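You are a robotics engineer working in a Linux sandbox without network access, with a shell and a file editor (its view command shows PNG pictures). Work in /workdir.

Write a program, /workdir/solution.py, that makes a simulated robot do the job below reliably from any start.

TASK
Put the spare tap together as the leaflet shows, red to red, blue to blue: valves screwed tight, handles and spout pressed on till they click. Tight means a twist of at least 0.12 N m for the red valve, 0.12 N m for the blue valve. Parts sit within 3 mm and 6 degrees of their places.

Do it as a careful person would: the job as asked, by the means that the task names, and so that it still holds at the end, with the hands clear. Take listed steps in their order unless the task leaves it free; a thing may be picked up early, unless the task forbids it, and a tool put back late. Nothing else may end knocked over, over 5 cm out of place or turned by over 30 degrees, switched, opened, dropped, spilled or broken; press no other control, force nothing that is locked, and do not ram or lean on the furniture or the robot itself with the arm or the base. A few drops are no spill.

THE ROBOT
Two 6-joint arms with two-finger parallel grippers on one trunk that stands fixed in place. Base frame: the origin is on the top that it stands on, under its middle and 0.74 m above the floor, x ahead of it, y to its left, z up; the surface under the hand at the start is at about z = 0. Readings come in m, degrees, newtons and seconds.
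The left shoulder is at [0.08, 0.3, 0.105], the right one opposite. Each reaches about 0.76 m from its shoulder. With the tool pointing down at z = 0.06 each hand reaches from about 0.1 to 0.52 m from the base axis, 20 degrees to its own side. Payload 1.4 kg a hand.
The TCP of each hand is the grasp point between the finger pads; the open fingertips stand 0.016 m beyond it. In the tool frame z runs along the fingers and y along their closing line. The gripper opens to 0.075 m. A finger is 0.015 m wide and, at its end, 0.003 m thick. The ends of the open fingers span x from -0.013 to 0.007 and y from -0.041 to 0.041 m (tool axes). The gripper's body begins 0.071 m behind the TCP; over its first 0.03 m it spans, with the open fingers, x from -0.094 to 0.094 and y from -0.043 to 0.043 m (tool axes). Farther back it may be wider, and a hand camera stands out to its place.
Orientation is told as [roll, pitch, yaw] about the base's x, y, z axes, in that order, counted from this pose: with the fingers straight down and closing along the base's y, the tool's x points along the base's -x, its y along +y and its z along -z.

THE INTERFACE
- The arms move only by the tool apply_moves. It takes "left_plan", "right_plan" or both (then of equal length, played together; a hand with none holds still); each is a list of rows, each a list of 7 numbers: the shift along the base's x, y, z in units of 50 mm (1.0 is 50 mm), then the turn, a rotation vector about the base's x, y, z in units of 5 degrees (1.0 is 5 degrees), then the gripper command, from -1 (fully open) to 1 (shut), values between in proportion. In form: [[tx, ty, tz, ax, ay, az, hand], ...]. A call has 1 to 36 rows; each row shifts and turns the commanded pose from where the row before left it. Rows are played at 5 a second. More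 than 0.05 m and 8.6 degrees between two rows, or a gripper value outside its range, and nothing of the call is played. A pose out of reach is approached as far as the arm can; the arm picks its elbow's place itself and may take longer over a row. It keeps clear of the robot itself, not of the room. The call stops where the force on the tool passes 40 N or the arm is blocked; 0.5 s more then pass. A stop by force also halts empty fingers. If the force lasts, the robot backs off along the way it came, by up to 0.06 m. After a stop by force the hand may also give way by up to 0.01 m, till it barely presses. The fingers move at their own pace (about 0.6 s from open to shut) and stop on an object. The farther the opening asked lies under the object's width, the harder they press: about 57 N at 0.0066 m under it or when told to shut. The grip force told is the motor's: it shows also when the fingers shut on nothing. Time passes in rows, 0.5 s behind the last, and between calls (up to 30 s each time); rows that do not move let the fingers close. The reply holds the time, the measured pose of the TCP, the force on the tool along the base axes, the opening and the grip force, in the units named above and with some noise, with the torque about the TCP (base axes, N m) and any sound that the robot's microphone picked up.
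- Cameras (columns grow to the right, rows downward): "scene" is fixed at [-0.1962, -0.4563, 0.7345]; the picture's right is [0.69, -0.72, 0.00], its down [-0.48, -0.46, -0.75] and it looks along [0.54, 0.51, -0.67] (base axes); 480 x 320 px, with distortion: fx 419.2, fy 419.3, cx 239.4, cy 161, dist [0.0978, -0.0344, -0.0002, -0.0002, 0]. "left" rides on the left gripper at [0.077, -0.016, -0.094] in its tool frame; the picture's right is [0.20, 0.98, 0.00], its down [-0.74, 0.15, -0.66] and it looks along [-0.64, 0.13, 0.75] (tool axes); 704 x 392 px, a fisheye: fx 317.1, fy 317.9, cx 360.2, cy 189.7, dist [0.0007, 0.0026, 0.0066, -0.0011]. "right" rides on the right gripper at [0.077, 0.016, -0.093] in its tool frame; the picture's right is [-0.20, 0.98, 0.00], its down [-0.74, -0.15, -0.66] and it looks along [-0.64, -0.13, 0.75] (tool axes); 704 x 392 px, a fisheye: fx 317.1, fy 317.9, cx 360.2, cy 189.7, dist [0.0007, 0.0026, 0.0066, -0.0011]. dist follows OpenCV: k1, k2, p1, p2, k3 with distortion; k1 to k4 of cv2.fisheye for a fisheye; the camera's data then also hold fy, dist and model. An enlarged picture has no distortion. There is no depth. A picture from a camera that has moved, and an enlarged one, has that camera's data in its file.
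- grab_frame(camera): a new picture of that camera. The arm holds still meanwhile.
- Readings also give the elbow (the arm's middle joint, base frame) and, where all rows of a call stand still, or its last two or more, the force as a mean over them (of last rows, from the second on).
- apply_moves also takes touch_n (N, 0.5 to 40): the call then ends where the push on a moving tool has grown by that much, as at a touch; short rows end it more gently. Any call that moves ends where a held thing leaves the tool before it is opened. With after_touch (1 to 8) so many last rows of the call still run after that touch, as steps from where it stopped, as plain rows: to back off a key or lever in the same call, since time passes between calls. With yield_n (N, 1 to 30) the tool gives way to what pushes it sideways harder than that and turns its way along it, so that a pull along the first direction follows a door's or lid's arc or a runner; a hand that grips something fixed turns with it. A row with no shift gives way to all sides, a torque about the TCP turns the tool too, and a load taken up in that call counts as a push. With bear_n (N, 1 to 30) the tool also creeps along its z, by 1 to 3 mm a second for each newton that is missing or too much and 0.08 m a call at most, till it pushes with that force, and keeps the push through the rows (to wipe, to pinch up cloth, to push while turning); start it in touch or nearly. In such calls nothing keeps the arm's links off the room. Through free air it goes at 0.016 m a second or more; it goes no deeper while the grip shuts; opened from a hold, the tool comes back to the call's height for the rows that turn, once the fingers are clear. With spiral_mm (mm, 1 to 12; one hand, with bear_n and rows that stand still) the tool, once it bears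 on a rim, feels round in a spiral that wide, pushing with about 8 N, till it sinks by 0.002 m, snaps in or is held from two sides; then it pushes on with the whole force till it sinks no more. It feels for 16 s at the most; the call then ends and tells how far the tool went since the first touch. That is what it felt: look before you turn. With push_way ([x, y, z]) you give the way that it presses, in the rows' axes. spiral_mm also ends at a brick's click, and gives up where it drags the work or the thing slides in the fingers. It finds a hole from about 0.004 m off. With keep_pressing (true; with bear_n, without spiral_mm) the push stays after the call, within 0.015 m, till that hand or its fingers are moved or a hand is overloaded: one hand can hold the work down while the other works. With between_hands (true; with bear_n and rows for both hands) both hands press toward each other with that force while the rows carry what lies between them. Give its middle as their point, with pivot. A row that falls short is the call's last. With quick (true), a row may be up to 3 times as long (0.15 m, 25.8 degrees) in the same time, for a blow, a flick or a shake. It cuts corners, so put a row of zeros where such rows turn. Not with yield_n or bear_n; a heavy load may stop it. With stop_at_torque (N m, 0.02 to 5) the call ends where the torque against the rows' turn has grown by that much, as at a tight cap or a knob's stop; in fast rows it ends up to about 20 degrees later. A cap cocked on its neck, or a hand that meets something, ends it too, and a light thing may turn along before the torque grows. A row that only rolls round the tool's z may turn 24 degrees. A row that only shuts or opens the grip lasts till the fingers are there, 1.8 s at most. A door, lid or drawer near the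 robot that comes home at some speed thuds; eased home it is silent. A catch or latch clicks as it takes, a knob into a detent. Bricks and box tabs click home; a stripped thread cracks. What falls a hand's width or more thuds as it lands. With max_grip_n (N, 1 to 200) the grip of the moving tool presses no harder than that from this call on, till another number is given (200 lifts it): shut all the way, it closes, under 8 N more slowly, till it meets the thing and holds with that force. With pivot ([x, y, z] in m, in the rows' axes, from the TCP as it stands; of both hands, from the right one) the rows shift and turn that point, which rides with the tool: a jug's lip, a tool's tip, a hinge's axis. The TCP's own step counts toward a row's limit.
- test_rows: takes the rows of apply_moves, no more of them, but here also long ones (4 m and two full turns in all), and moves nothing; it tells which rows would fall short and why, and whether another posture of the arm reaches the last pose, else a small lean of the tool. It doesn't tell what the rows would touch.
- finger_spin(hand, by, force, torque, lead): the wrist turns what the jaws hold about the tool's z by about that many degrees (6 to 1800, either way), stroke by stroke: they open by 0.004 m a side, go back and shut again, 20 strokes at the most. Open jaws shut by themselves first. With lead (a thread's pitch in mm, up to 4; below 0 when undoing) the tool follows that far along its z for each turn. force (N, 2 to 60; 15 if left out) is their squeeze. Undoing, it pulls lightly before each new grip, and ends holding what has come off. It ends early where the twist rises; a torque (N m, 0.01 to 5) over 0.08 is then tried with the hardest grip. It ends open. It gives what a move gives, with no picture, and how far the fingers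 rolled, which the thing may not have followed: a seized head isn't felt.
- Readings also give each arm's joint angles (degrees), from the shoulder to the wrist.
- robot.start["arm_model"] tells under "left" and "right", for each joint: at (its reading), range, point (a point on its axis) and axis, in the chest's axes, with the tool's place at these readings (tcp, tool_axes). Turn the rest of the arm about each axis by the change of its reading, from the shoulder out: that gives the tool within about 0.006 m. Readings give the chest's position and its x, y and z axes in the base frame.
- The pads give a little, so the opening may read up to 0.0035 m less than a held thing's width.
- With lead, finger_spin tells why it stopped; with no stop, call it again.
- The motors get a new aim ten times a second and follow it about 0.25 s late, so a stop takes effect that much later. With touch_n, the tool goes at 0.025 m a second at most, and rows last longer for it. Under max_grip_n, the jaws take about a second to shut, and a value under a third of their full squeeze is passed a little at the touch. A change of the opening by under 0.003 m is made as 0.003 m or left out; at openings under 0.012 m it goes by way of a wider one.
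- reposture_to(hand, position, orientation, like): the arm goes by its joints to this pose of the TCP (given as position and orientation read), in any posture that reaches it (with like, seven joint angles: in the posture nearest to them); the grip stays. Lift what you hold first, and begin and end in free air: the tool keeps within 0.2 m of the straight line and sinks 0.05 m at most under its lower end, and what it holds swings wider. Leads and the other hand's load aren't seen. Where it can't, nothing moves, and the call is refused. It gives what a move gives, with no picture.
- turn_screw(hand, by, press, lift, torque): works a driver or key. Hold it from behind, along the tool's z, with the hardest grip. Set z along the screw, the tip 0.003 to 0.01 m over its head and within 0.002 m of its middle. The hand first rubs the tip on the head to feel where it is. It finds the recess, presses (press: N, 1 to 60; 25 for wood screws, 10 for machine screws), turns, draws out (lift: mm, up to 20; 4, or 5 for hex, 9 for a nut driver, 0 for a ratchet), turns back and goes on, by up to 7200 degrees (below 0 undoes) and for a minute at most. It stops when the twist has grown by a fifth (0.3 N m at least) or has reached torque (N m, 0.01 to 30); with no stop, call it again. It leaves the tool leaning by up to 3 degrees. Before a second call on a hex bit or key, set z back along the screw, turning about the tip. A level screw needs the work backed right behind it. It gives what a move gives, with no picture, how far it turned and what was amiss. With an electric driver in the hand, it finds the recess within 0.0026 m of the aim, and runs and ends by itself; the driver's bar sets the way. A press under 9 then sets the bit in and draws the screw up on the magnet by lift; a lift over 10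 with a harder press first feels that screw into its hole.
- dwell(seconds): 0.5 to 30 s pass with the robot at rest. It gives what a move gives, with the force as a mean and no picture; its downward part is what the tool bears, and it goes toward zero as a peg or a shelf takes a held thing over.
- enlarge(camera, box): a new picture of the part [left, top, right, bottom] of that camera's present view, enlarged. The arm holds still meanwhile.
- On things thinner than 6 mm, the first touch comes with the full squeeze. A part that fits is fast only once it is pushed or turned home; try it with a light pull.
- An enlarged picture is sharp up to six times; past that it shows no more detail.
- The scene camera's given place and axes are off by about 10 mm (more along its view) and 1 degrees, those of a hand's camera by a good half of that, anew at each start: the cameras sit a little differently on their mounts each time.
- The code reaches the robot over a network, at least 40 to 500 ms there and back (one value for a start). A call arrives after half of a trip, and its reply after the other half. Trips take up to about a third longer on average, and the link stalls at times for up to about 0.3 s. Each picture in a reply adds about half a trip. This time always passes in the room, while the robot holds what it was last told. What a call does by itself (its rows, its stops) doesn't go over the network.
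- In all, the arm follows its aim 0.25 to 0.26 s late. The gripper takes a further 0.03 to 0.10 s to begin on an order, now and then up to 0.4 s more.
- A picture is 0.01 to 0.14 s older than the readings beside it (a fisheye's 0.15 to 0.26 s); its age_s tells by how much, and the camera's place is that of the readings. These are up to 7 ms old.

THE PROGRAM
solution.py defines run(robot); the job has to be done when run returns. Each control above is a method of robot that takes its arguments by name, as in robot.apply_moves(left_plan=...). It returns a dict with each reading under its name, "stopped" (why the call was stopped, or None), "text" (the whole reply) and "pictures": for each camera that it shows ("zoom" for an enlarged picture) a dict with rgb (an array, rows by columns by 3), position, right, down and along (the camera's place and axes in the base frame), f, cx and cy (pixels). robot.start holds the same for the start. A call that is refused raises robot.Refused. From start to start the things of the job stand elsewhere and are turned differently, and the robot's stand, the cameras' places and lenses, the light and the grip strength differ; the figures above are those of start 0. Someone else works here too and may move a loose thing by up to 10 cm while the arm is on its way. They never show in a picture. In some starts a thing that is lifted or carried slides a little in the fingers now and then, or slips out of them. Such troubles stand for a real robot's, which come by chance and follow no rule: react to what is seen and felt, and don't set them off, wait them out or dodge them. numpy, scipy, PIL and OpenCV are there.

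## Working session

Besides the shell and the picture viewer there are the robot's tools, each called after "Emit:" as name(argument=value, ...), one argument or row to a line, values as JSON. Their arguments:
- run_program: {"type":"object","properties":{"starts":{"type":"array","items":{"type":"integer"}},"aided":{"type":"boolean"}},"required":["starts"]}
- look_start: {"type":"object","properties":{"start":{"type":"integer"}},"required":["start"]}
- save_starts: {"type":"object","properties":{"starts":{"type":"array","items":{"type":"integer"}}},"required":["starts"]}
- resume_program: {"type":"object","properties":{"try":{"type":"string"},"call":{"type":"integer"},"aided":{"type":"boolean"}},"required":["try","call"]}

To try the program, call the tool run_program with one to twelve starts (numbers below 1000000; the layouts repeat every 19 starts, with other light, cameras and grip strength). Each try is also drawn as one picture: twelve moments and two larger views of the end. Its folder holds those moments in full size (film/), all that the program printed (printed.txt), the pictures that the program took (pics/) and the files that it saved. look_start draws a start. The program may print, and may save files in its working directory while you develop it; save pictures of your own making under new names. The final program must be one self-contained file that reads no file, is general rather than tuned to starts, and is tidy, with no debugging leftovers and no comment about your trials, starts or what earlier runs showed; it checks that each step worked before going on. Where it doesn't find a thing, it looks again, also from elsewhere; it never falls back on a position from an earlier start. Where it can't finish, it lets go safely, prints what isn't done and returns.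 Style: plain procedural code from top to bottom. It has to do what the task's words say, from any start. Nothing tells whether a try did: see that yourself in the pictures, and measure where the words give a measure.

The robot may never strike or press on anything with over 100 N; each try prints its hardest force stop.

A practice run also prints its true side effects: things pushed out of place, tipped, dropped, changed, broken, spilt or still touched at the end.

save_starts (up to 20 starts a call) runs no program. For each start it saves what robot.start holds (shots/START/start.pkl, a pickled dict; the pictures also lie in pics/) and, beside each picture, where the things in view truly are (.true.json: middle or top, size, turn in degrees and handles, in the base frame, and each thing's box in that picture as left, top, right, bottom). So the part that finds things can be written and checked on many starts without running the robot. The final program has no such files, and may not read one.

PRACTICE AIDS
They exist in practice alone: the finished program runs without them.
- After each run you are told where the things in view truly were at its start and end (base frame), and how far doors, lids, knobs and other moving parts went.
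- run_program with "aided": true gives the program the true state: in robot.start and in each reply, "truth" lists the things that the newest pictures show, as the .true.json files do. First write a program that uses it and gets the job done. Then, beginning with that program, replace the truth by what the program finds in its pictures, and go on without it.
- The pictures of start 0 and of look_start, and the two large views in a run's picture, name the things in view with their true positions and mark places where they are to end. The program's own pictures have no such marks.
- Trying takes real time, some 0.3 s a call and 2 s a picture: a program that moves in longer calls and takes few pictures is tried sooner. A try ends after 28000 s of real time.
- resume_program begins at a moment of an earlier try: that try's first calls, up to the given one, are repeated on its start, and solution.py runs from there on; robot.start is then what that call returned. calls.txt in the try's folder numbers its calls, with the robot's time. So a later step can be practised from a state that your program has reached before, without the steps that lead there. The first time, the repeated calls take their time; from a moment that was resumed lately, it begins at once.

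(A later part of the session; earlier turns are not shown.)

```bash
cd /workdir; cat src/d_arm.py; cat src/g_plan.py
```

```text
# ---------------------------------------------------------------- the arms

DOWN = np.diag([-1.0, 1.0, -1.0])
UPPER_ARM, FOREARM, FOREARM_BEND, WRIST_LINK = 0.264, 0.2523, 13.75 * DEG, 0.074
WRIST_TO_TCP = np.array([0.0436, 0.0, 0.1665])
# Joints: heading, shoulder, elbow, wrist pitch, wrist sway, roll.
LOWEST = np.array([-140, -60, 30, -86, -84, -116]) * DEG
HIGHEST = np.array([140, 110, 160, 87, 84, 116]) * DEG
OPEN = 0.075


def arm_base(hand):
    return np.array([0.06, 0.3 * SIDE[hand], 0.0])


def chain(hand, q):
    """Shoulder, elbow, wrist pitch joint and tool frame for any array of postures."""
    heading, a, b, c, sway, roll = np.moveaxis(q, -1, 0)
    out = np.stack([np.cos(heading), np.sin(heading), 0 * heading], -1)

    def link(length, lean):
        return length * (out * np.sin(lean)[..., None] + UP * np.cos(lean)[..., None])

    shoulder = arm_base(hand) + 0.02 * out + 0.105 * UP
    elbow = shoulder + link(UPPER_ARM, a)
    wrist = elbow + link(FOREARM, a + b - FOREARM_BEND)
    R = about(2, heading) @ about(1, a + b + c - np.pi) @ about(0, sway) @ DOWN @ about(2, roll)
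    return shoulder, elbow, wrist, frame(wrist + link(WRIST_LINK, a + b + c) + R @ WRIST_TO_TCP, R)


def forward(hand, q):
    return chain(hand, q)[3]


def inverse(hand, T):
    """Postures for any array of tool frames; the elbow comes out straight where they are too far."""
    R = T[..., :3, :3]
    W = T[..., :3, 3] - R @ WRIST_TO_TCP - arm_base(hand)
    heading = np.arctan2(W[..., 1], W[..., 0])
    A = about(2, -heading) @ R
    x, z = A[..., 0], A[..., 2]
    lean = wrap(np.arctan2(z[..., 0], z[..., 2]) - 2.0) + 2.0
    u = np.hypot(W[..., 0], W[..., 1]) - 0.02 - WRIST_LINK * np.sin(lean)
    v = W[..., 2] - 0.105 - WRIST_LINK * np.cos(lean)
    bend = np.arccos(np.clip((u * u + v * v - UPPER_ARM ** 2 - FOREARM ** 2) / (2 * UPPER_ARM * FOREARM), -1, 1))
    a = np.arctan2(u, v) - np.arctan2(FOREARM * np.sin(bend), UPPER_ARM + FOREARM * np.cos(bend))
    x0 = -about(1, lean - np.pi)[..., 0]
    roll = np.arctan2((np.cross(x0, x) * z).sum(-1), (x0 * x).sum(-1))
    b = bend + FOREARM_BEND
    return np.stack([heading, a, b, lean - a - b, np.arcsin(np.clip(z[..., 1], -1, 1)), roll], -1)


def within_limits(q):
    return np.clip(q, LOWEST + 4 * DEG, HIGHEST - 4 * DEG)


def joint_room(q):
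    return np.minimum(q - LOWEST, HIGHEST - q).min(-1)


# ---------------------------------------------------------------- keeping clear

# Balls (x, y, z, radius in mm) that fill a finger, y from its pad, and the rest of the hand.
FINGER_BALLS = np.array([
    (4.5, 1.2, 15, 1.5), (-4.5, 1.2, 15.5, 1.5), (4.5, 2, 8, 2.2), (-3, 2, 8, 2.2), (-11, 2, 8, 2.2),
    (4, 2.5, 0, 3), (-7, 2.5, 0, 3), (-18, 2.5, 0, 3), (3, 3.5, -12, 4), (-12, 3.5, -12, 4), (-27, 3.5, -12, 4),
    (0, 6, -26, 7), (-18, 6, -26, 7), (-36, 6, -26, 7), (-3, 9, -41, 10), (-26, 9, -41, 10), (-48, 9, -41, 10),
    (-5, 12, -59, 13), (-31, 12, -59, 13), (-57, 12, -59, 13), (-83, 12, -61, 13)]) * MM
BODY_BALLS = np.array(
    [(x, y, -77, 15) for x in (-7, -44, -81) for y in (-30, 0, 30)]
    + [(-82, 0, -97, 18), (-44, 0, -100, 31), (-44, 0, -132, 33), (-44, 0, -168, 40)]) * MM
CAMERA_BALLS = np.array([(5, 3, -116, 9), (25, 6, -112, 9), (45, 10, -108, 9), (64, 13, -104, 9), (85, 17, -100, 21)]) * MM


def hand_balls(hand, gap, load=None):
    """Balls round a hand and its load, the roomier the farther they are from the grasp point."""
    finger = FINGER_BALLS + [0, gap / 2, 0, 0]
    balls = np.vstack([finger, finger * [1, -1, 1, 1], BODY_BALLS, CAMERA_BALLS * [1, -SIDE[hand], 1, 1]])
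    balls[:, 3] += 0.03 * np.maximum(-balls[:, 2], 0)
    return balls if load is None else np.vstack([balls, load])


def link_balls(shoulder, elbow, wrist, tool):
    """Balls round the upper arm, the forearm and the sway motor, which stands out along its axis."""
    t = np.linspace(0, 1, 6)[:, None]
    sway = tool[..., :3, 3] - tool[..., :3, :3] @ WRIST_TO_TCP
    motor = sway + 0.06 * unit(np.cross(sway - wrist, np.cross(elbow - shoulder, wrist - elbow)))
    upper = shoulder[..., None, :] * (1 - t) + elbow[..., None, :] * t
    fore = elbow[..., None, :] * (1 - t[1:]) + wrist[..., None, :] * t[1:]
    return (np.concatenate([upper, fore, np.stack([(wrist + motor) / 2, motor], -2)], -2),
            np.array([50, 40, 36, 36, 40, 48, 52, 48, 42, 40, 42, 38, 38]) * MM)


def block(T, half, round_by=0.0, padding=0.0):
    """An obstacle: a box, rounded about its z and padded all over; with no half width it is a cylinder."""
    return inv(T), np.array(half, float), round_by, padding, T[:3, 3], norm(half) + round_by + padding


def drum(T, radius, bottom, top):
    return block(T @ frame([0, 0, (bottom + top) / 2 * MM]), (0, 0, (top - bottom) / 2 * MM), radius * MM)


def rod(a, b, radius):
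    return block(frame((a + b) / 2, swing(UP, b - a + 1e-6)), (0, 0, norm(b - a) / 2), 0.0, radius)


def room_to(blocks, X, radii):
    """The smallest distance from balls to the obstacles, for each leading index of X; 0.1 stands for far."""
    room = np.full(X.shape[:-2], 0.1)
    low, high = X.reshape(-1, 3).min(0), X.reshape(-1, 3).max(0)
    for to_local, half, round_by, padding, centre, size in blocks:
        if norm(centre - np.clip(centre, low, high)) > size + 0.08:
            continue
        d = np.abs(X @ to_local[:3, :3].T + to_local[:3, 3]) - half
        x, y, z = d[..., 0], d[..., 1], d[..., 2]
        r = np.sqrt(np.maximum(x, 0) ** 2 + np.maximum(y, 0) ** 2) + np.minimum(np.maximum(x, y), 0) - round_by
        d = np.sqrt(np.maximum(r, 0) ** 2 + np.maximum(z, 0) ** 2) + np.minimum(np.maximum(r, z), 0)
        room = np.minimum(room, (d - radii).min(-1) - padding)
    return room


def clearance(arm, q, balls, blocks, at_table=False):
    """How far a hand and its arm are from the obstacles and the table; at_table lets the fingers come down to it."""
    hand = arm["hand"]
    shoulder, elbow, wrist, T = chain(hand, q + deflection(hand, arm["errors"], q, 0))
    X = apply(T @ twist(arm["errors"][11:]), balls[:, :3])
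    links, radii = link_balls(shoulder, elbow, wrist, T)
    room = np.minimum(room_to(blocks, X, balls[:, 3]), room_to(blocks, links[..., 2:, :], radii[2:]))
    room = np.minimum(room, links[..., -1, 2] - radii[-1])
    far = balls[:, 2] < -0.035
    heights = X[..., 2] - balls[:, 3]
    room = np.minimum(room, heights[..., far].min(-1) if at_table else 0.55 * heights.min(-1))
    big = balls[:, 3] > 0.012
    own = np.concatenate([links[..., :7, :], shoulder[..., None, :] * [1, 1, 0.4]], -2)
    gaps = norm(X[..., big, None, :] - own[..., None, :, :], axis=-1) - balls[big, 3, None] - np.r_[0.062, radii[1:7], 0.062]
    gaps = gaps.min((-1, -2))
    return np.minimum(room, np.where(gaps > 0.01, 1.0, gaps - 0.002))


def between(q0, q1, step=3 * DEG):
    return np.linspace(q0, q1, int(np.abs(q1 - q0).max() / step) + 2)


CHANCE = np.random.default_rng(0)


def find_path(arm, q0, q1, balls, blocks, margin=0.025):
    """Postures to pass through from q0 to q1: straight if that is clear, else by two growing trees."""
    hand, ends = arm["hand"], np.array([q0, q1])
    places = forward(hand, ends)[:, :3, 3]
    at_ends = clearance(arm, ends, balls, blocks)
    at_ends = np.minimum(0.75 * at_ends, at_ends - 0.002)

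    def clear(a, b):
        q = between(a, b)
        away = norm(forward(hand, q)[:, None, :3, 3] - places, axis=-1)
        return (clearance(arm, q, balls, blocks) > np.minimum((at_ends + 0.12 * away).min(1), margin)).all()

    if clear(q0, q1):
        return [q0, q1]
    trees = [[[q0]], [[q1]]]
    for tree, T in zip(trees, forward(hand, ends)):
        for q in inverse(hand, np.array([way(T, distance) for way in (raised, backed) for distance in (0.04, 0.1)])):
            if joint_room(q) > 0 and clear(tree[0][0], q):
                tree.append(tree[0] + [q])
    for trial in range(700):
        spread = min(0.15 + trial / 400, 0.8) * np.array([0.6, 1, 1, 1.2, 1, 1])
        aim = q0 + (q1 - q0) * CHANCE.random() + CHANCE.normal(size=6) * spread - np.array([0, 0.7, 0.5, 0, 0, 0]) * spread
        aim = within_limits(aim)
        reached = []
        for tree in trees:
            branch = min(tree, key=lambda b: norm(b[-1] - aim))
            for part in (1, 0.3, 0.1):
                q = branch[-1] + (aim - branch[-1]) * part
                if clear(branch[-1], q):
                    tree.append(branch + [q])
                    if part == 1:
                        reached.append(tree[-1])
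                    break
        if len(reached) == 2:
            return shortened(hand, reached[0] + reached[1][-2::-1], clear)
    raise Trouble(f"no clear way for the {hand} arm")


def shortened(hand, path, clear):
    """Cuts a path's corners and pulls it taut, as far as it stays clear."""
    def length(q):
        return norm(np.diff(q, axis=0), axis=1).sum() + 8 * norm(np.diff(forward(hand, q)[:, :3, 3], axis=0), axis=1).sum()

    short = [path[0]]
    while len(path) > 1:
        k = next(k for k in range(len(path) - 1, 0, -1) if k == 1 or clear(path[0], path[k]))
        short += [(path[0] + path[k]) / 2, path[k]]
        path = path[k:]
    for k in CHANCE.integers(1, len(short) - 1, 600):
        a, old, b = short[k - 1:k + 2]
        new = within_limits(old + ((a + b) / 2 - old) * CHANCE.random() + CHANCE.normal(size=6) * 0.1 * CHANCE.random())
        if length(np.array([a, new, b])) < length(np.array([a, old, b])) - 0.002 and clear(a, new) and clear(new, b):
            short[k] = new
    return short


def rows_through(frames, grip, pace):
    """Rows for apply_moves that lead through a close sequence of tool frames; pace is a share of the top speed, for all steps or each."""
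    cost = np.array([max(norm(b[:3, 3] - a[:3, 3]) / 0.045, norm(rvec(b[:3, :3] @ a[:3, :3].T)) / (8.2 * DEG)) + 1e-6
                     for a, b in zip(frames[:-1], frames[1:])]) / pace
    total = np.r_[0, np.cumsum(cost)]
    rows, last = [], frames[0]
    for s in np.linspace(0, total[-1], int(np.ceil(total[-1])) + 1)[1:]:
        k = min(np.searchsorted(total, s), len(cost)) - 1
        a, b, t = frames[k], frames[k + 1], (s - total[k]) / cost[k]
        T = frame(a[:3, 3] + t * (b[:3, 3] - a[:3, 3]), rot(t * rvec(b[:3, :3] @ a[:3, :3].T)) @ a[:3, :3])
        rows.append([*((T[:3, 3] - last[:3, 3]) / 0.05), *(rvec(T[:3, :3] @ last[:3, :3].T) / (5 * DEG)), grip])
        last = T
    return [[float(v) for v in row] for row in rows]


# ---------------------------------------------------------------- the parts, and how to hold them

FINGER_OUTLINE = np.array([(7, 0, -25), (7, 0, 0), (6, 0, 16), (-6, 0, 17), (-14, 0, 0), (-34, 0, -25)]) * MM


def leaning(lean, turn=0.0):
    """A tool that points down a part's axis and closes along its y, then leans about y."""
    return about(1, lean * DEG) @ DOWN @ about(2, turn * DEG)


def finger_rim(R):
    t = np.linspace(0, 1, 20)[:, None]
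    return np.vstack([a + t * (b - a) for a, b in zip(FINGER_OUTLINE[:-1], FINGER_OUTLINE[1:])]) @ R.T


def grasp_list(rows):
    """Tool frames in a part's frame, with the opening to come with, the width held, a drawback, and whether it can seat the part."""
    return dict(zip(("tool", "opening", "width", "cost", "seats"), map(np.array, zip(*rows))))


def some(grasps, which):
    return {key: column[which] for key, column in grasps.items()}


def joined(*lists):
    return {key: np.concatenate([grasps[key] for grasps in lists]) for key in lists[0]}


def tips_height(tool, opening):
    x, y, z, place = np.moveaxis(tool[..., 2, :], -1, 0)
    return place + 0.0167 * z - 0.006 * np.abs(x) - (opening / 2 + 0.002) * np.abs(y)


def valve_grasps():
    """On the hexagon, or else, to get a valve out of a corner, on its thread or stem, with one finger brushing it, or end to end."""
    rows, lying = [], on_its_side(0, 0, 0)
    holds = ((0.0203, 1, 0.022, 0.0), (0.0152, -1, 0.019, 0.2), (0.0385, 1, 0.007, 0.4), (0.049, 1, 0.007, 0.6))
    for (edge, way, width, drawback), lean, turn, roll, spare in product(
            holds, (-45, -50, -55, -60, -65, -70, -80, -90, -100, -110, -120, -130), (0, 180), (0, -12, 12, -24, 24), (2, 4, 7, 11)):
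        R, opening = leaning(lean, turn), width + 2 * spare * MM
        rim = finger_rim(R)
        for depth in np.arange(0.0095, 0.003, -0.001):
            x = depth - rim[:, 0].max()
            tool = flat(0, 0, roll * DEG) @ frame([x, 0, edge - way * (way * rim[np.abs(rim[:, 0] + x) < 0.012, 2]).min()], R)
            if tips_height(lying @ tool, opening) > 0.0015:
                cost = drawback + abs(roll) / 50 + 2 / spare - 0.18 + (0.0095 - depth) * 60
                rows.append((tool, opening, width, cost, drawback == 0 and lean > -85 and abs(roll) < 20))
                if spare == 4 and lean % 10 == 0:
                    rows += [(tool @ frame([0, side * (0.0035 + width / 10), 0]), opening, width, cost + 0.9, False) for side in (-1, 1)]
                break
    for lean, turn, shift in product((0, -12, 12, -24, 24), (0, 180), (0, -0.003, 0.003)):
        tool = flat(0, shift, 90 * DEG) @ upright_grasp(lean, 1.5, 9) @ flat(0, 0, turn * DEG)
        rows.append((inv(lying) @ tool, 0.074, 0.062, 0.5 + abs(shift) * 80, False))
    return grasp_list(rows)


def upright_grasp(lean, lowest, middle):
    """From above, the fingertips down to one height and the pads centred on the axis at another."""
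    R = leaning(lean)
    rim = finger_rim(R)
    z = lowest * MM - rim[:, 2].min()
    level = rim[np.abs(rim[:, 2] + z - middle * MM) < 0.001, 0]
    return frame([-(level.min() + level.max()) / 2, 0, z], R)


def upright_grasps(turn, lowest, middle, width, openings):
    return grasp_list((flat(0, 0, turn * DEG) @ upright_grasp(lean, lowest, middle), opening, width,
                       (lean / 35) ** 2 + 0.3 * k, True)
                      for lean in (0, -10, 10, -20, 20, -30, 30, -35, 35, -40, 40) for k, opening in enumerate(openings))


def overturned_grasps(turn, lowest, middle, width, openings):
    """On a shroud or handle that lies upside down."""
    return grasp_list((frame([0, 0, 0.027], about(2, turn * DEG) @ about(1, np.pi)) @ upright_grasp(lean, lowest, middle), opening, width,
                       0.3 * k, False) for lean in (0, -20, 20, -30, 30, -35, 35, -40, 40, -45, 45) for k, opening in enumerate(openings))


def shroud_grasps():
    on_side = grasp_list((frame([0, 0, 0.011], leaning(side * lean)) @ frame([0.002, 0, -0.004]), opening, 0.038, 0.3 * k, False)
                         for lean in range(50, 131, 5) for side in (-1, 1) for k, opening in enumerate((0.066, 0.052)))
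    return joined(upright_grasps(0, 4, 9, 0.038, (0.066, 0.052)), on_side, overturned_grasps(0, 8, 17, 0.038, (0.066, 0.052)))


def handle_grasps():
    on_knobs = grasp_list((flat(0, 0, 45 * DEG) @ frame([side * 0.016, 0, 0.0174], leaning(side * lean)) @ frame([0.002, 0, -0.005]),
                           0.064, 0.045, 0.4, False) for lean in range(30, 111, 10) for side in (-1, 1))
< truncated lines 304-432 >
...+= [drum(np.eye(4), 50, 0, 70), drum(np.eye(4), 25, 0, 900), block(flat(tap[0, 3] + BACK_WALL + 0.5, 0), (0.5, 2, 2))]
    blocks += [block(flat(0, tap[1, 3] - distance - 0.5), (2, 0.5, height)) for distance, height in WINDOW]
    blocks += [block(job["things"]["leaflet"] @ frame([0.075, 0, 0.132], about(1, 30 * DEG)) @ frame([0.05, 0, 0]), (0.052, 0.212, 0.155))]
    for name, T in present_poses(job).items():
        if name != without:
            blocks += part_blocks(kind_of(name), T) + [block(T @ frame([0.05, 0, 0.095]), (0.04, 0, 0.025), 0.0, 0.008)] * (name == "spout")
    return blocks


def other_hand(hand):
    return HANDS[hand == "left"]


def mirrored(hand, degrees):
    """A posture that is given for the right arm."""
    return np.array(degrees) * DEG * ([1] * 6 if hand == "right" else [-1, 1, 1, 1, -1, -1])


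PARKED = (-58, -38, 103, 82, 24, 111)


def obstacles(job, hand, without=None, other_posture=None):
    """What one arm has to keep clear of: the scenery and the other arm, parked unless its posture is given."""
    other = other_hand(hand)
    shoulder, elbow, wrist, tool = chain(other, mirrored(other, PARKED) if other_posture is None else other_posture)
    return scenery(job, without) + [
        drum(frame(arm_base(other)), 50, 0, 70), rod(shoulder, elbow, 0.055), rod(elbow, wrist, 0.055),
        rod(wrist, tool[:3, 3], 0.07), rod(*apply(tool, [(-0.07, 0, -0.09), (0.085, 0, -0.1)]), 0.055)]


def ease(arm, tools, gaps, blocks):
    """How well a hand gets through each sequence of tool frames: up to 2, and -9 where it doesn't."""
    q = motor_posture(arm, tools)
    room = joint_room(q).min(-1)
    ok = (room > 1 * DEG) & (np.abs(np.diff(q, axis=-2)).max((-1, -2), initial=0) < 40 * DEG)
    score, gaps = np.full(room.shape, -9.0), np.broadcast_to(gaps, room.shape)
    for gap in np.unique(gaps[ok]):
        these = ok & (gaps == gap)
        clear = np.concatenate([clearance(arm, chunk, hand_balls(arm["hand"], gap), blocks, True).min(-1)
                                for chunk in np.array_split(q[these], these.sum() // 200 + 1)])
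        roomy = 1.5 * np.sqrt(np.clip(clear / 0.01, 0, 1)) + 0.5 * np.minimum(room[these] / (8 * DEG), 1)
        score[these] = np.where(clear > -0.004, roomy + 700 * np.minimum(clear, 0), -9)
    return score


STAND_OFF, LIFT = 0.04, 0.03


def pick_ease(arm, grasps, poses, blocks, floor=0.0):
    """For each pose of a part and each grasp: how well it can be taken or put down, the fingertips staying above a floor."""
    tools = poses[:, None] @ grasps["tool"]
    ways = np.stack([backed(tools, STAND_OFF), backed(tools, 0.018), tools, raised(tools, LIFT - 0.004)], -3)
    return np.where(tips_height(tools, grasps["opening"]) > floor, ease(arm, ways, grasps["opening"], blocks), -9)


def seat_ease(arm, kind, grasps, poses, blocks):
    way_in = KINDS[kind]["way_in"]
    tools = raised(poses[:, None] @ grasps["tool"], THREAD * (kind == "valve"))
    down = np.stack([raised(tools, way_in), raised(tools, way_in / 2), tools], -3)
    away = np.stack([tools, backed(tools, 0.015), backed(tools, 0.03)], -3)
    return np.minimum(ease(arm, down, grasps["width"], blocks), ease(arm, away, grasps["width"] + 0.016, blocks) + 0.3)


def turning_ease(arm, grasps, pose, ends, blocks):
    """For each end and each grasp: how well the hand gets round with a spout that is turned in its hole."""
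    angles = wrap(yaw_of(ends) - yaw_of(pose))[:, None] * np.linspace(0, 1, 8)
    return ease(arm, (pose @ flat(0, 0, angles))[:, None] @ grasps["tool"][:, None], grasps["width"], blocks)


def best_transfer(arm, kind, grasps, pose, ends, blocks, end_ease):
    """The best grasp, with the poses of the part at which it begins and ends; grasps like those that failed count less."""
    starts = pose @ (turns(30) if kind == "valve" and stands(pose) else KINDS[kind]["pick_turns"])
    pick = pick_ease(arm, grasps, starts, blocks, lowest_point(kind, pose) - 0.004 * (kind == "valve"))
    for failed in arm["failed"]:
        change = inv(failed) @ starts[:, None] @ grasps["tool"]
        pick -= 0.6 * (norm(change[..., :3, 3], axis=-1) < 0.012) * (np.trace(change[..., :3, :3], axis1=-2, axis2=-1) > 2.85)
    shortlist = np.argsort(grasps["cost"] - pick.max(0))[:250]
    shortlist = shortlist[pick.max(0)[shortlist] > -9]
    if not len(shortlist) or not len(ends):
        return {"score": -9}
    pick, grasps = pick[:, None, shortlist], some(grasps, shortlist)
    put = end_ease(grasps)
    if kind == "spout" and stands(pose) and apart(pose, ends[0]) < 0.012:
        put = np.minimum(put, turning_ease(arm, grasps, pose, ends, blocks))
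    score = 0.6 * np.minimum(pick, put) + 0.2 * (pick + put) - grasps["cost"]
    i, j, g = np.unravel_index(score.argmax(), score.shape)
    return {**some(grasps, g), "score": score.max(), "hand": arm["hand"], "start": starts[i], "end": ends[j]}


def plan_seating(job, name, seats, choice):
    """The best hand and grasp to bring a part from where it is to one of these poses on the tap."""
    kind, plans = kind_of(name), []
    for arm in job["arms"].values():
        blocks = obstacles(job, arm["hand"], name)
        plans.append(best_transfer(arm, kind, choice, job["parts"][name], seats, blocks,
                                   lambda grasps: seat_ease(arm, kind, grasps, seats, blocks) - turn_to_go(job, name, seats)[:, None]))
    return {**max(plans, key=lambda plan: plan["score"]), "to_seat": True}


def turn_to_go(job, name, seats):
    """The drawback of standing the spout in its socket so that it has yet to be turned."""
    return (name == "spout") * np.interp(np.abs(yaw_of(inv(seat(job["tap"], name)) @ seats)) / DEG, (0, 10, 180), (0, 0.4, 1.4))


def seating_grasps(kind):
    grasps = some(KINDS[kind]["grasps"], KINDS[kind]["grasps"]["seats"])
    return {**grasps, "cost": grasps["cost"] + (kind == "valve") * np.abs(grasps["tool"][:, 2, 2] + 0.55)}


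def releases(kind, pose, spots):
    """Poses at which to let a part go, and their drawbacks: one that has toppled is turned up as far as the hand can lean, just over a spot."""
    if "releases" not in KINDS[kind] or stands(pose):
        return spots, np.zeros(len(spots))
    ways = [(raised(resting(kind, side * tilt, spin), height), cost + 45 * height)
            for (tilt, spin, cost), side, height in product(KINDS[kind]["releases"], (-1, 1), (0, 0.005, 0.012, 0.025))]
    return np.concatenate([spots @ T for T, _ in ways]), np.repeat([cost for _, cost in ways], len(spots))


def plan_moving(job, name, spots, costs, choice):
    """The best hand and choice of grasp to bring a part to one of these spots, each of which has its drawback."""
    plans = []
    for arm in job["arms"].values():
        blocks = obstacles(job, arm["hand"], name)
        plans.append(best_transfer(arm, kind_of(name), choice, job["parts"][name], spots, blocks,
                                   lambda grasps: pick_ease(arm, grasps, spots, blocks) - costs[:, None]))
    return max(plans, key=lambda plan: plan["score"])


def plan_relay(job, name, seats, choice):
    """The best hand and choice of grasp to bring a part to a free spot from which it can be seated."""
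    kind, spots, onward = kind_of(name), free_spots(job, name), []
    for arm in job["arms"].values():
        grasps, blocks = seating_grasps(kind), obstacles(job, arm["hand"], name)
        tools = spots[0] @ grasps["tool"]
        grasps = some(grasps, (tips_height(tools, grasps["opening"]) > 0) & (tools[:, 2, 2] < -0.5))
        grasps = some(grasps, np.argsort(grasps["cost"])[:400 // len(seats)])
        seating = seat_ease(arm, kind, grasps, seats, blocks) - turn_to_go(job, name, seats)[:, None]
        onward.append((np.minimum(pick_ease(arm, grasps, spots, blocks), seating.max(0)) - grasps["cost"]).max(1))
    onward = np.max(onward, 0)
    spots = spots[onward > max(onward.max(initial=0) - 0.4, -3)]
    plan = plan_moving(job, name, *releases(kind, job["parts"][name], spots[::len(spots) // 40 + 1]), choice)
    return {**plan, "score": min(plan["score"], onward.max(initial=-9)) - 0.5, "to_seat": False}


def sticks_in(holder, spout):
    """Whether a spout is in its holder, as one that stands lower than the tap has to be."""
    return stands(spout) and spout[2, 3] < 0.05 or holder is not None and any(
        apart(T, spout) < 0.035 and angle_between(T[:3, 2], spout[:3, 2]) < 15 * DEG for T in flipped(holder) @ SPOUT_HOLE)


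def props_holder(job, name):
    return name == "spout" and not stands(job["parts"][name]) and sticks_in(job["things"].get("holder"), job["parts"][name])


def seats_for(job, name, awkward=False):
    """The poses that a part may be given on the tap; a spout that has fallen or is held awkwardly is first stood in its socket anyhow."""
    anyhow = name == "spout" and (awkward or not stands(job["parts"][name]))
    return seat(job["tap"], name) @ (turns(20) if anyhow else KINDS[kind_of(name)]["seat_turns"])


def plan_turn(job):
    """The best hand and grasp to turn a spout that stands loose in its socket, all the way to its seat or part of the way."""
    place = seat(job["tap"], "spout")
    to_go = yaw_of(inv(place) @ job["parts"]["spout"])
    seats = place @ flat(0, 0, np.sign(to_go) * np.arange(0, max(abs(to_go) - 20 * DEG, DEG), 10 * DEG))
    plans = [plan_seating(job, "spout", seats[:1], seating_grasps("spout"))]
    if len(seats) > 1:
        plans.append({**plan_seating(job, "spout", seats[1:], KINDS["spout"]["grasps"]), "to_seat": False})
    return max(plans, key=lambda plan: plan["score"] + 0.3 * plan["to_seat"])


def in_place(job, name):
    return stands(job["parts"][name]) and apart(job["parts"][name], seat(job["tap"], name)) < 0.012


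def loose_in_socket(job, name):
    return name == "spout" and in_place(job, name) and name not in job["clicked"]


def plan_transfer(job, name):
    """Chooses hand and grasp to bring a part to its seat or, where none does that well, to a better spot first."""
    kind, seats = kind_of(name), seats_for(job, name)
    if loose_in_socket(job, name):
        return plan_turn(job)
    if props_holder(job, name):
        return plan_relay(job, name, seats, bow_grasps())
    plan = plan_seating(job, name, seats, seating_grasps(kind))
    if plan["score"] > 0.8 or in_place(job, name):
        return plan
    return max(plan, plan_relay(job, name, seats, KINDS[kind]["grasps"]), key=lambda plan: plan["score"])


def outlook(job, name, poses):
    """The score that the best plan for a part would have if some parts had these poses."""
    return plan_transfer({**job, "parts": job["parts"] | poses}, name)["score"]


def way_out(job, name):
    """The level direction in which a valve that lies close to something can roll clear of it; zero where there is none."""
    T, balls = job["parts"][name], KINDS["valve"]["balls"]
    if kind_of(name) != "valve" or stands(T):
        return np.zeros(3)
    ways = np.outer((0, -1, 1), unit(np.cross(UP, T[:3, 2])))
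    room = room_to(scenery(job, name), apply(T, balls[:, :3]) + 0.025 * ways[:, None], balls[:, 3])
    return ways[np.argmax(np.minimum(room, 0.025) + [0.008, 0, 0])]


def plan_rake(job, name, way):
    """The best hand and pose of its shut fingers to roll a valve that way."""
    T, choice, plans = job["parts"][name], rakes(), []
    tools = flat(*apply(T, [0, 0, 0.028])[:2], np.arctan2(-way[0], way[1]), middle_of(name, T)[2] - 0.012) @ choice["tool"]
    strokes = 0.018 - (choice["tool"] @ [0, 0, 0.016, 1])[:, 1]
    ends = frame(tools[:, :3, 3] + strokes[:, None] * way, tools[:, :3, :3])
    for arm in job["arms"].values():
        score = ease(arm, np.stack([backed(tools, STAND_OFF), backed(tools, 0.018), tools, ends, backed(ends, 0.03)], 1), 0.0,
                     obstacles(job, arm["hand"], name)) - choice["cost"]
        k = score.argmax()
        plans.append({"score": score[k], "hand": arm["hand"], "tool": inv(T) @ tools[k], "stroke": strokes[k] * way})
    return max(plans, key=lambda plan: plan["score"])


def free_spots(job, name):
    """Poses in which a part can be put down on open table; for a spout that stands, turned otherwise in its hole."""
    kind, T = kind_of(name), job["parts"][name]
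    if name == "spout" and stands(T):
        spots = T @ flat(0, 0, np.outer((-1, 1), np.arange(0, 101, 10)) * DEG)
        free = room_to(scenery(job, name), apply(spots, SPOUT_LINE[3:]), 0.014) > 0.008
        free[:, 0] = True
        return spots[np.minimum.accumulate(free, 1)]
    x, y = (v.ravel() for v in np.meshgrid(np.arange(0.12, 0.45, 0.04), np.arange(-0.48, 0.49, 0.04)))
    blocks = scenery(job, name) + [drum(frame(arm_base(hand)), 95, 0, 100) for hand in HANDS]
    room = room_to(blocks, np.c_[x, y, 0 * x + 0.015][:, None], 0.0)
    free = (room >= min(max(0.055, KINDS[kind]["radius"] + 0.015), np.sort(room)[-8])) & (np.abs(y - job["tap"][1, 3]) < 0.45)
    rest = {"valve": on_its_side(0, 0, 0), "spout": resting("spout", 90, 90 * np.sign(T[2, 1]))}.get(kind, np.eye(4))
    return flat(x[free, None], y[free, None], np.arange(0, 360, 30) * DEG).reshape(-1, 4, 4) @ rest


SPARE_TURN = 30 * DEG


def plan_strokes(job, name):
    """Chooses a hand, its grasp on a valve in its post at the start of a stroke, the stroke's angle and a way to come by."""
    yaws, plans = np.arange(360, 0, -10) * DEG, []
    place = seat(job["tap"], name)
    for arm, lean in product(job["arms"].values(), (0, -15, 15, -30, 30)):
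        blocks = obstacles(job, arm["hand"], name)
        grasps = flat(0, 0, yaws) @ upright_grasp(lean, 21.5, 28)
        turning = ease(arm, np.stack([place @ grasps, raised(place, THREAD) @ grasps], 1), 0.04, blocks)
        for way in np.array([(0, 0, -50), (-35, 0, -10), (35, 0, -10)]) * MM:
            tools = np.stack([raised(place, THREAD) @ grasps @ frame(way * t) for t in (1, 0.5)], 1)
            coming = ease(arm, tools, 0.05, blocks)
            for span in (120, 60):
                worst = np.min([np.roll(turning, -k) for k in range(span // 10 + 4)] + [coming], 0)
                score = worst + span / 200 - abs(lean) / 60 - 0.03 * np.abs(motor_posture(arm, place @ grasps)[:, 5] + span * DEG / 2)
                k = score.argmax()
                plans.append({"score": score[k], "hand": arm["hand"], "tool": grasps[k], "span": span * DEG, "way": way})
    plan = max(plans, key=lambda plan: plan["score"])
    if plan["score"] < -3:
        raise Trouble(f"no hand has room to turn the {name}")
    return plan


def as_held(arm):
    return grasp_list([(inv(arm["held"]), arm["gap"] + 0.016, arm["gap"], 0.0, True)])


def handiest(arm, poses, score):
    """Of the poses of a held part with a good score, one that is near the arm's present posture."""
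    if not len(poses) or score.max() < -3:
        raise Trouble(f"the {arm['load']} can't be put there as it is held")
    return poses[np.argmax(score - 0.1 * np.abs(motor_posture(arm, poses @ inv(arm["held"])) - arm["q"]).max(1))]
```

```bash
cd /workdir; sed -n 84,222p src/g_plan.py; cat dev/t69.py dev/t70.py; cat dev/exp16.py
```

```text
def handle_grasps():
    on_knobs = grasp_list((flat(0, 0, 45 * DEG) @ frame([side * 0.016, 0, 0.0174], leaning(side * lean)) @ frame([0.002, 0, -0.005]),
                           0.064, 0.045, 0.4, False) for lean in range(30, 111, 10) for side in (-1, 1))
    return joined(upright_grasps(45, 11, 19, 0.026, (0.056, 0.044)), on_knobs, overturned_grasps(45, 14.5, 21, 0.024, (0.05, 0.04)))


def spout_grasps():
    """On the rising tube, so that a push goes straight down the spigot, with the camera beside the bow, where it sees the collar;
    or with the fingertips alone, for a spout that lies on the table."""
    standing = grasp_list((frame([0, 0, z * MM], about(2, side * turn * DEG) @ leaning(lean)) @ frame([0.004, 0, -0.003]),
                           0.046, 0.018, ((lean - 15) / 30) ** 2 + abs(z - 55) / 100 + max(turn - 120, 0) / 60, True)
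                          for z, lean, turn, side in product((35, 50, 65, 80), (0, 10, 20, 25, 30, 40), range(70, 151, 10), (-1, 1)))
    lying = grasp_list((frame([0, 0, z * MM], about(2, side * turn * DEG) @ leaning(way * lean)) @ frame([0, 0, -0.0105 - abs(turn - 90) * 1e-4]),
                        0.04, 0.018, 1 + abs(turn - 90) / 100, lean < 70 and way > 0)
                       for z, lean, turn, side, way in product((35, 55, 70, 78), (45, 50, 55, 60, 75, 90, 105, 120), (60, 75, 90, 105, 120),
                                                               (-1, 1), (-1, 1)))
    grasps = joined(standing, lying)
    balls = np.vstack([hand_balls(hand, 0.046) for hand in HANDS])
    X = apply(np.stack([backed(grasps["tool"], d) for d in (0, 0.02, 0.04)], 1), balls[:, :3])
    room = room_to(part_blocks("spout", np.eye(4)), X, balls[:, 3]).min(1)
    return some({**grasps, "cost": grasps["cost"] + np.maximum(1 - room / 0.008, 0)}, room > 0.003)


def bow_grasps():
    """On the top of the bow of a spout that lies, with the camera over the outlet, from where it sees the collar."""
    return grasp_list((frame([0.05, 0, 0.0828], about(1, along * DEG)) @ frame([-0.05, 0, 0], about(2, side * turn * DEG) @ leaning(lean))
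                       @ frame([0, 0, -0.0105 - abs(turn - 90) * 1e-4]), 0.04, 0.018, abs(turn - 90) / 60 + abs(lean - 85) / 60 + abs(along - 95) / 100, False)
                      for along, lean, turn, side in product((60, 75, 90, 105), (70, 80, 90, 100), (70, 80, 90, 100, 110), (-1, 1)))


def rakes():
    """Shut fingers that come down on the back of a valve's hexagon, or behind it, to roll it along y; the valve lies along x."""
    rows = []
    for (behind, height), tilt, heading, roll in product(((5, 17), (9, 15), (13, 11), (18, 7)), (0, 15, 30, 45), range(0, 360, 20), range(0, 360, 20)):
        R = about(2, heading * DEG) @ about(1, tilt * DEG) @ about(2, roll * DEG) @ DOWN
        if tilt or not heading:
            rows.append((frame([0, -behind * MM, height * MM], R) @ frame([0, 0, -0.016]), 0.0, 0.0,
                         tilt / 90 + 0.4 * (1 - abs(R[1, 1])) + (18 - behind) / 40, False))
    return grasp_list(rows)


def turns(step):
    return flat(0, 0, np.arange(0, 360, step) * DEG)


def balls_of(points):
    return np.array(points, float) * MM


def part_blocks(kind, T):
    if kind == "valve":
        return [drum(T, 9.5, 0, 16), drum(T, 13.5, 16, 19), drum(T, 11.5, 19, 37), drum(T, 3.5, 37, 62)]
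    if kind == "shroud":
        return [drum(T, 19.5, 0, 27)]
    if kind == "handle":
        return [drum(T, 11.8, 0, 27)] + [rod(*apply(T, np.array([(x, y, 19), (-x, -y, 19)]) * MM), 0.005) for x, y in ((24, 0), (0, 24))]
    line = apply(T, SPOUT_LINE)
    return [rod(a, b, 0.01) for a, b in zip(line[:-1], line[1:])]


SPOUT_LINE = np.array([(0, 0, 0)] + [(50 - 50 * np.cos(a), 0, 83 + 50 * np.sin(a))
                                     for a in np.linspace(0, np.pi, 7)] + [(100, 0, 74)]) * MM
THREAD, PITCH = 0.006, 0.002
KINDS = {
    "valve": {
        "model": VALVE, "rolls": (0, 20, 40), "grasps": valve_grasps(), "seat": 0.06, "way_in": 0.03, "mouths": (0.016,),
        "pick_turns": turns(360), "seat_turns": turns(10), "radius": 0.03, "rests": ((96, 0), (0, 0)),
        "balls": balls_of([(0, 0, 8, 9), (0, 0, 18, 13), (0, 0, 28, 11), (0, 0, 45, 4), (0, 0, 58, 4)])},
    "shroud": {
        "model": SHROUD, "rolls": (0,), "grasps": shroud_grasps(), "seat": 0.076, "way_in": 0.052, "mouths": (0.046, 0.021),
        "pick_turns": turns(15), "seat_turns": turns(15), "radius": 0.024, "rests": ((0, 0), (95, 0), (180, 0)),
        "releases": ((0, 0, 0), (20, 0, 0.2), (35, 0, 0.5), (88, 0, 1.5), (95, 0, 1.6), (104, 0, 1.9), (180, 0, 3)),
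        "balls": balls_of([(x, y, z, 8) for x, y in ((12, 0), (-12, 0), (0, 12), (0, -12)) for z in (7, 20)])},
    "handle": {
        "model": HANDLE, "rolls": (0,), "grasps": handle_grasps(), "seat": 0.1065, "way_in": 0.026, "mouths": (0.0155,),
        "pick_turns": turns(90), "seat_turns": turns(90), "radius": 0.03, "rests": ((0, 0), (55, 45), (168, 45), (180, 0)),
        "releases": ((0, -45, 0), (18, -45, 0.15), (55, -45, 0.8), (72, -45, 1.0), (84, -45, 1.5), (180, -45, 3)),
        "balls": balls_of([(0, 0, 10, 11)] + [(x, y, 19, 6) for x, y in ((23, 0), (-23, 0), (0, 23), (0, -23))])},
    "spout": {
        "model": SPOUT, "rolls": (0,), "grasps": spout_grasps(), "seat": 0.082, "way_in": 0.032, "mouths": (0.023,),
        "pick_turns": turns(360), "seat_turns": turns(360), "radius": 0.08, "rests": ((90, 90), (90, -90)),
        "balls": np.vstack([np.c_[np.linspace(a, b, 3 + 3 * (a[2] == 0)), [0.011] * (3 + 3 * (a[2] == 0))] for a, b in zip(SPOUT_LINE[:-1], SPOUT_LINE[1:])]
                           + [balls_of([(0, 0, -14, 7)])])},
}


def kind_of(name):
    return name.split()[-1]


def stands(T):
    return T[2, 2] > 0.95


def middle_of(name, T):
    return (T @ MIDDLES[kind_of(name)])[:3, 3]


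def lowest_point(kind, T):
    return min(apply(T, outline(KINDS[kind]["model"], apply(inv(T), eye), 0.002)[0])[:, 2].min() for eye in 9 * np.eye(3)[:2])


def resting(kind, tilt, spin):
    """A part that is spun about its axis, then tilted, and touches the table, its middle over the origin."""
    T = frame(R=about(1, tilt * DEG) @ about(2, spin * DEG)) @ inv(MIDDLES[kind])
    return raised(T, -lowest_point(kind, T))


def post(tap, name):
    """The foot of the post on which a part belongs, turned as the part has to be."""
    return tap @ {"red": flat(0, 0.078), "blue": flat(0, -0.078), "spout": flat(0, 0, np.pi)}[name.split()[0]]


def seat(tap, name):
    return post(tap, name) @ frame([0, 0, KINDS[kind_of(name)]["seat"]])


# The tap's board is fixed in the room: the wall is this far behind it; the sill and the pane are this far to its right, and this high.
BACK_WALL = 0.405
WINDOW = ((0.665, 0.145), (0.785, 2.0))


def present_poses(job):
    return job["parts"] | {arm["load"]: tool_of(arm) @ arm["held"] for arm in job["arms"].values() if arm["load"]}


def scenery(job, without=None):
    """Everything on the table, but for one part."""
    tap = job["tap"]
    blocks = fixtures(job) + [drum(tap, 16, 0, 82), rod(*apply(tap, [(0, -0.07, 0.045), (0, 0.07, 0.045)]), 0.01)]
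    blocks += [drum(post(tap, colour), radius, 0, top) for colour in COLOURS for radius, top in ((20, 76), (27, 30))]
    blocks += [drum(np.eye(4), 50, 0, 70), drum(np.eye(4), 25, 0, 900), block(flat(tap[0, 3] + BACK_WALL + 0.5, 0), (0.5, 2, 2))]
    blocks += [block(flat(0, tap[1, 3] - distance - 0.5), (2, 0.5, height)) for distance, height in WINDOW]
    blocks += [block(job["things"]["leaflet"] @ frame([0.075, 0, 0.132], about(1, 30 * DEG)) @ frame([0.05, 0, 0]), (0.052, 0.212, 0.155))]
    for name, T in present_poses(job).items():
        if name != without:
            blocks += part_blocks(kind_of(name), T) + [block(T @ frame([0.05, 0, 0.095]), (0.04, 0, 0.025), 0.0, 0.008)] * (name == "spout")
    return blocks

exec(open('dev/odd.py').read())
import collections
out=pickle.load(open('runs/050_start0/probe.pkl','rb'))
job=state('045_start44','red_valve'); arm=job['arms']['right']; arm['errors']=arm['errors']*0
def why(t):
    m=re.search(r'row \d+: ([^;)]*)',t); return m.group(1) if m else t[:40]
print(collections.Counter((a,g,why(t),k is not None and k<=9) for a,g,Ts,k,t in out))
data=[]
for a,g,Ts,k,t in out:
    if k and k>9 and 'body' in why(t):
        T=(Ts[k-9]+Ts[k-10])/2; own=clearance(arm,inverse('right',T),hand_balls('right',g),[],True)
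        data.append((a,g,T,own))
pickle.dump(data,open('v/probe.pkl','wb'))
for left in (0,1):
  rows=[]
  for a,g,T,own in data:
    if (T[1,3]>0)!=left: continue
    c=arm_base('left' if left else 'right'); b=hand_balls('right',g); X=apply(T,b[:,:3])-c
    d=room_to([rod(np.array([0,-0.07,0]),np.array([0,0.07,0]),0)],X[:,None],b[:,3:]); 
    rows.append((own*1e3,d.min()*1e3,d.argmin(),a,g,(T[:3,3]-c)*1e3))
  print(left,len(rows))
  for r in sorted(rows,key=lambda r:r[5][1])[::3]: print('  own %.0f seg %.0f ball %d'%r[:3],r[3],r[4],r[5].round())
exec(open('dev/odd.py').read())
from scipy.optimize import least_squares
data=pickle.load(open('v/probe.pkl','rb'))
def seg(a,b,c,d):
    t=np.linspace(0,1,25)[:,None]; P=a[:,None]+t*(b-a)[:,None]; s=np.clip(((P-c)@(d-c))/((d-c)@(d-c)),0,1)
    return norm(P-c-s[...,None]*(d-c),axis=-1).min(1)
for nm,cs in (('plate',[arm_base('right'),arm_base('left')]),('trunk',[np.zeros(3)])):
    D=[(a,g,shifted(T,-c),h) for a,g,T,h,s in data for c in cs if norm((T[:3,3]-c)[:2])<(0.2 if nm=='plate' else 0.13) and (nm=='trunk')==(norm(T[:2,3])<0.13)]
    A,G,T,H=(np.array(v) for v in zip(*D)); print(nm,len(D),H.sum())
    for gapsrc,gp in (('actual',A),('rows',G),('fixed',A*0+0.075)):
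        def dist(p):
            xa,ya,za,xb,yb,zb,L,z0,x0,R=p; d=[]
            c,e=(np.array([x0,-L,z0]),np.array([x0,L,z0])) if nm=='plate' else (np.array([x0,0,-0.1]),np.array([x0,0,L+z0]))
            for s in (-1,1):
                a=(T@np.c_[xa+0*gp,s*(ya+gp/2),za+0*gp,1+0*gp][...,None])[:,:3,0]; b=(T@np.c_[xb+0*gp,s*(yb+gp/2),zb+0*gp,1+0*gp][...,None])[:,:3,0]
                d.append(seg(a,b,c,e))
            return np.min(d,0)-R
        res=lambda p: np.r_[np.where(H,dist(p),np.minimum(dist(p),0))/0.002,(p-p0)/0.05]
        p0=np.array([0,0.003,0,-0.03,0.01,-0.05,0.07,0,0,0.07]); f=least_squares(res,p0,loss='soft_l1')
        r=res(f.x)[:len(H)]*2; print(' ',gapsrc,(f.x*1e3).round(),'cost %.0f'%f.cost,np.percentile(r[H],[2,10,50,90,98]).round(1),np.sort(r[~H])[:4].round(1))
    if nm=='plate':
        for gapsrc,gp in (('actual',A),):
            d=np.array([ (lambda b:room_to([rod(np.array([0,-0.07,0]),np.array([0,0.07,0]),0)],apply(t,b[:,:3]),b[:,3]))(hand_balls('right',g)) for t,g in zip(T,gp)])
            print(np.sort(d[H]*1e3).round(),np.sort(d[~H]*1e3).round())


def run(robot):
    job=new_job(robot); arms=job['arms'].values()
    starts = {arm["hand"]: forward(arm["hand"], arm["q"]) for arm in arms}
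    lifted = {hand: np.array([raised(T, 0.02), frame(T[:3, 3] * [1, 1, 0] + [-0.01, 0, 0.27], about(1, -33 * DEG) @ DOWN)]) for hand, T in starts.items()}
    play(job, {hand: inverse(hand, T) for hand, T in lifted.items()})
    play(job, {'left':between(job['arms']['left']['q'],mirrored('left',SURVEY[0]),2*DEG)[1:],'right':between(job['arms']['right']['q'],np.array([20,-5,90,60,0,0])*DEG,2*DEG)[1:]},rest=2)
    play(job, {'left':between(job['arms']['left']['q'],mirrored('left',PARKED),2*DEG)[1:]},rest=2)
    arm=job['arms']['right']; q0=arm['q'].copy(); rng=np.random.default_rng(1); out=[]
    def test(path,gap):
        F=forward('right',np.vstack([q0,path]))
        rows=[[float(v) for v in (*((b[:3,3]-a[:3,3])/0.05),*(rvec(b[:3,:3]@a[:3,:3].T)/(5*DEG)),1-2*gap/OPEN)] for a,b in zip(F[:-1],F[1:])]
        try: t=robot.test_rows(right_plan=rows)['text']
        except robot.Refused as e: return None,'refused '+str(e)
        m=re.search(r'rows? (\d+)',t); return (int(m.group(1)) if m else None),t
    other=obstacles({**job,'tap':flat(5,5),'things':{'leaflet':flat(5,5)}},'right')[-4:]+[drum(np.eye(4),62,0,900)]
    for actual,gap,count in ((0.066,0.066,330),(0.025,0.025,330),(0.025,0.066,90)):
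      set_opening(job,arm,actual); set_opening(job,arm,actual); n=0
      while n<count:
        c=arm_base('left' if n%3==0 else 'right')
        p=c+rng.uniform([-0.01,-0.11,0.004],[0.03,0.11,0.03]); tilt=rng.uniform(0,60)*DEG
        away=unit((p-c-[0,np.clip(p[1]-c[1],-0.06,0.06),0])*[1,1,0]+[0.01,0,0])
        R=about(2,rng.uniform(0,6.28))@about(1,tilt)@about(2,rng.uniform(0,6.28))@DOWN
        Ts=np.array([frame(p+d*away,R) for d in np.linspace(0.108,0,28)]); q=inverse('right',Ts)
        if joint_room(q[:20]).min()<2*DEG or apart(forward('right',q[19]),Ts[19])>1e-4 or np.abs(np.diff(q,axis=0)).max()>0.2: continue
        if clearance(arm,q[:15],hand_balls('right',gap),other,True).min()<0.0: continue
        n+=1
        above=inverse('right',raised(Ts[0],0.1))
        path=np.vstack([np.linspace(q0,above,7)[1:],(above+q[0])/2,q[0],q]); k,t=test(path,gap)
        out.append((actual,gap,Ts,k,t))
    pickle.dump(out,open('probe.pkl','wb'))
```

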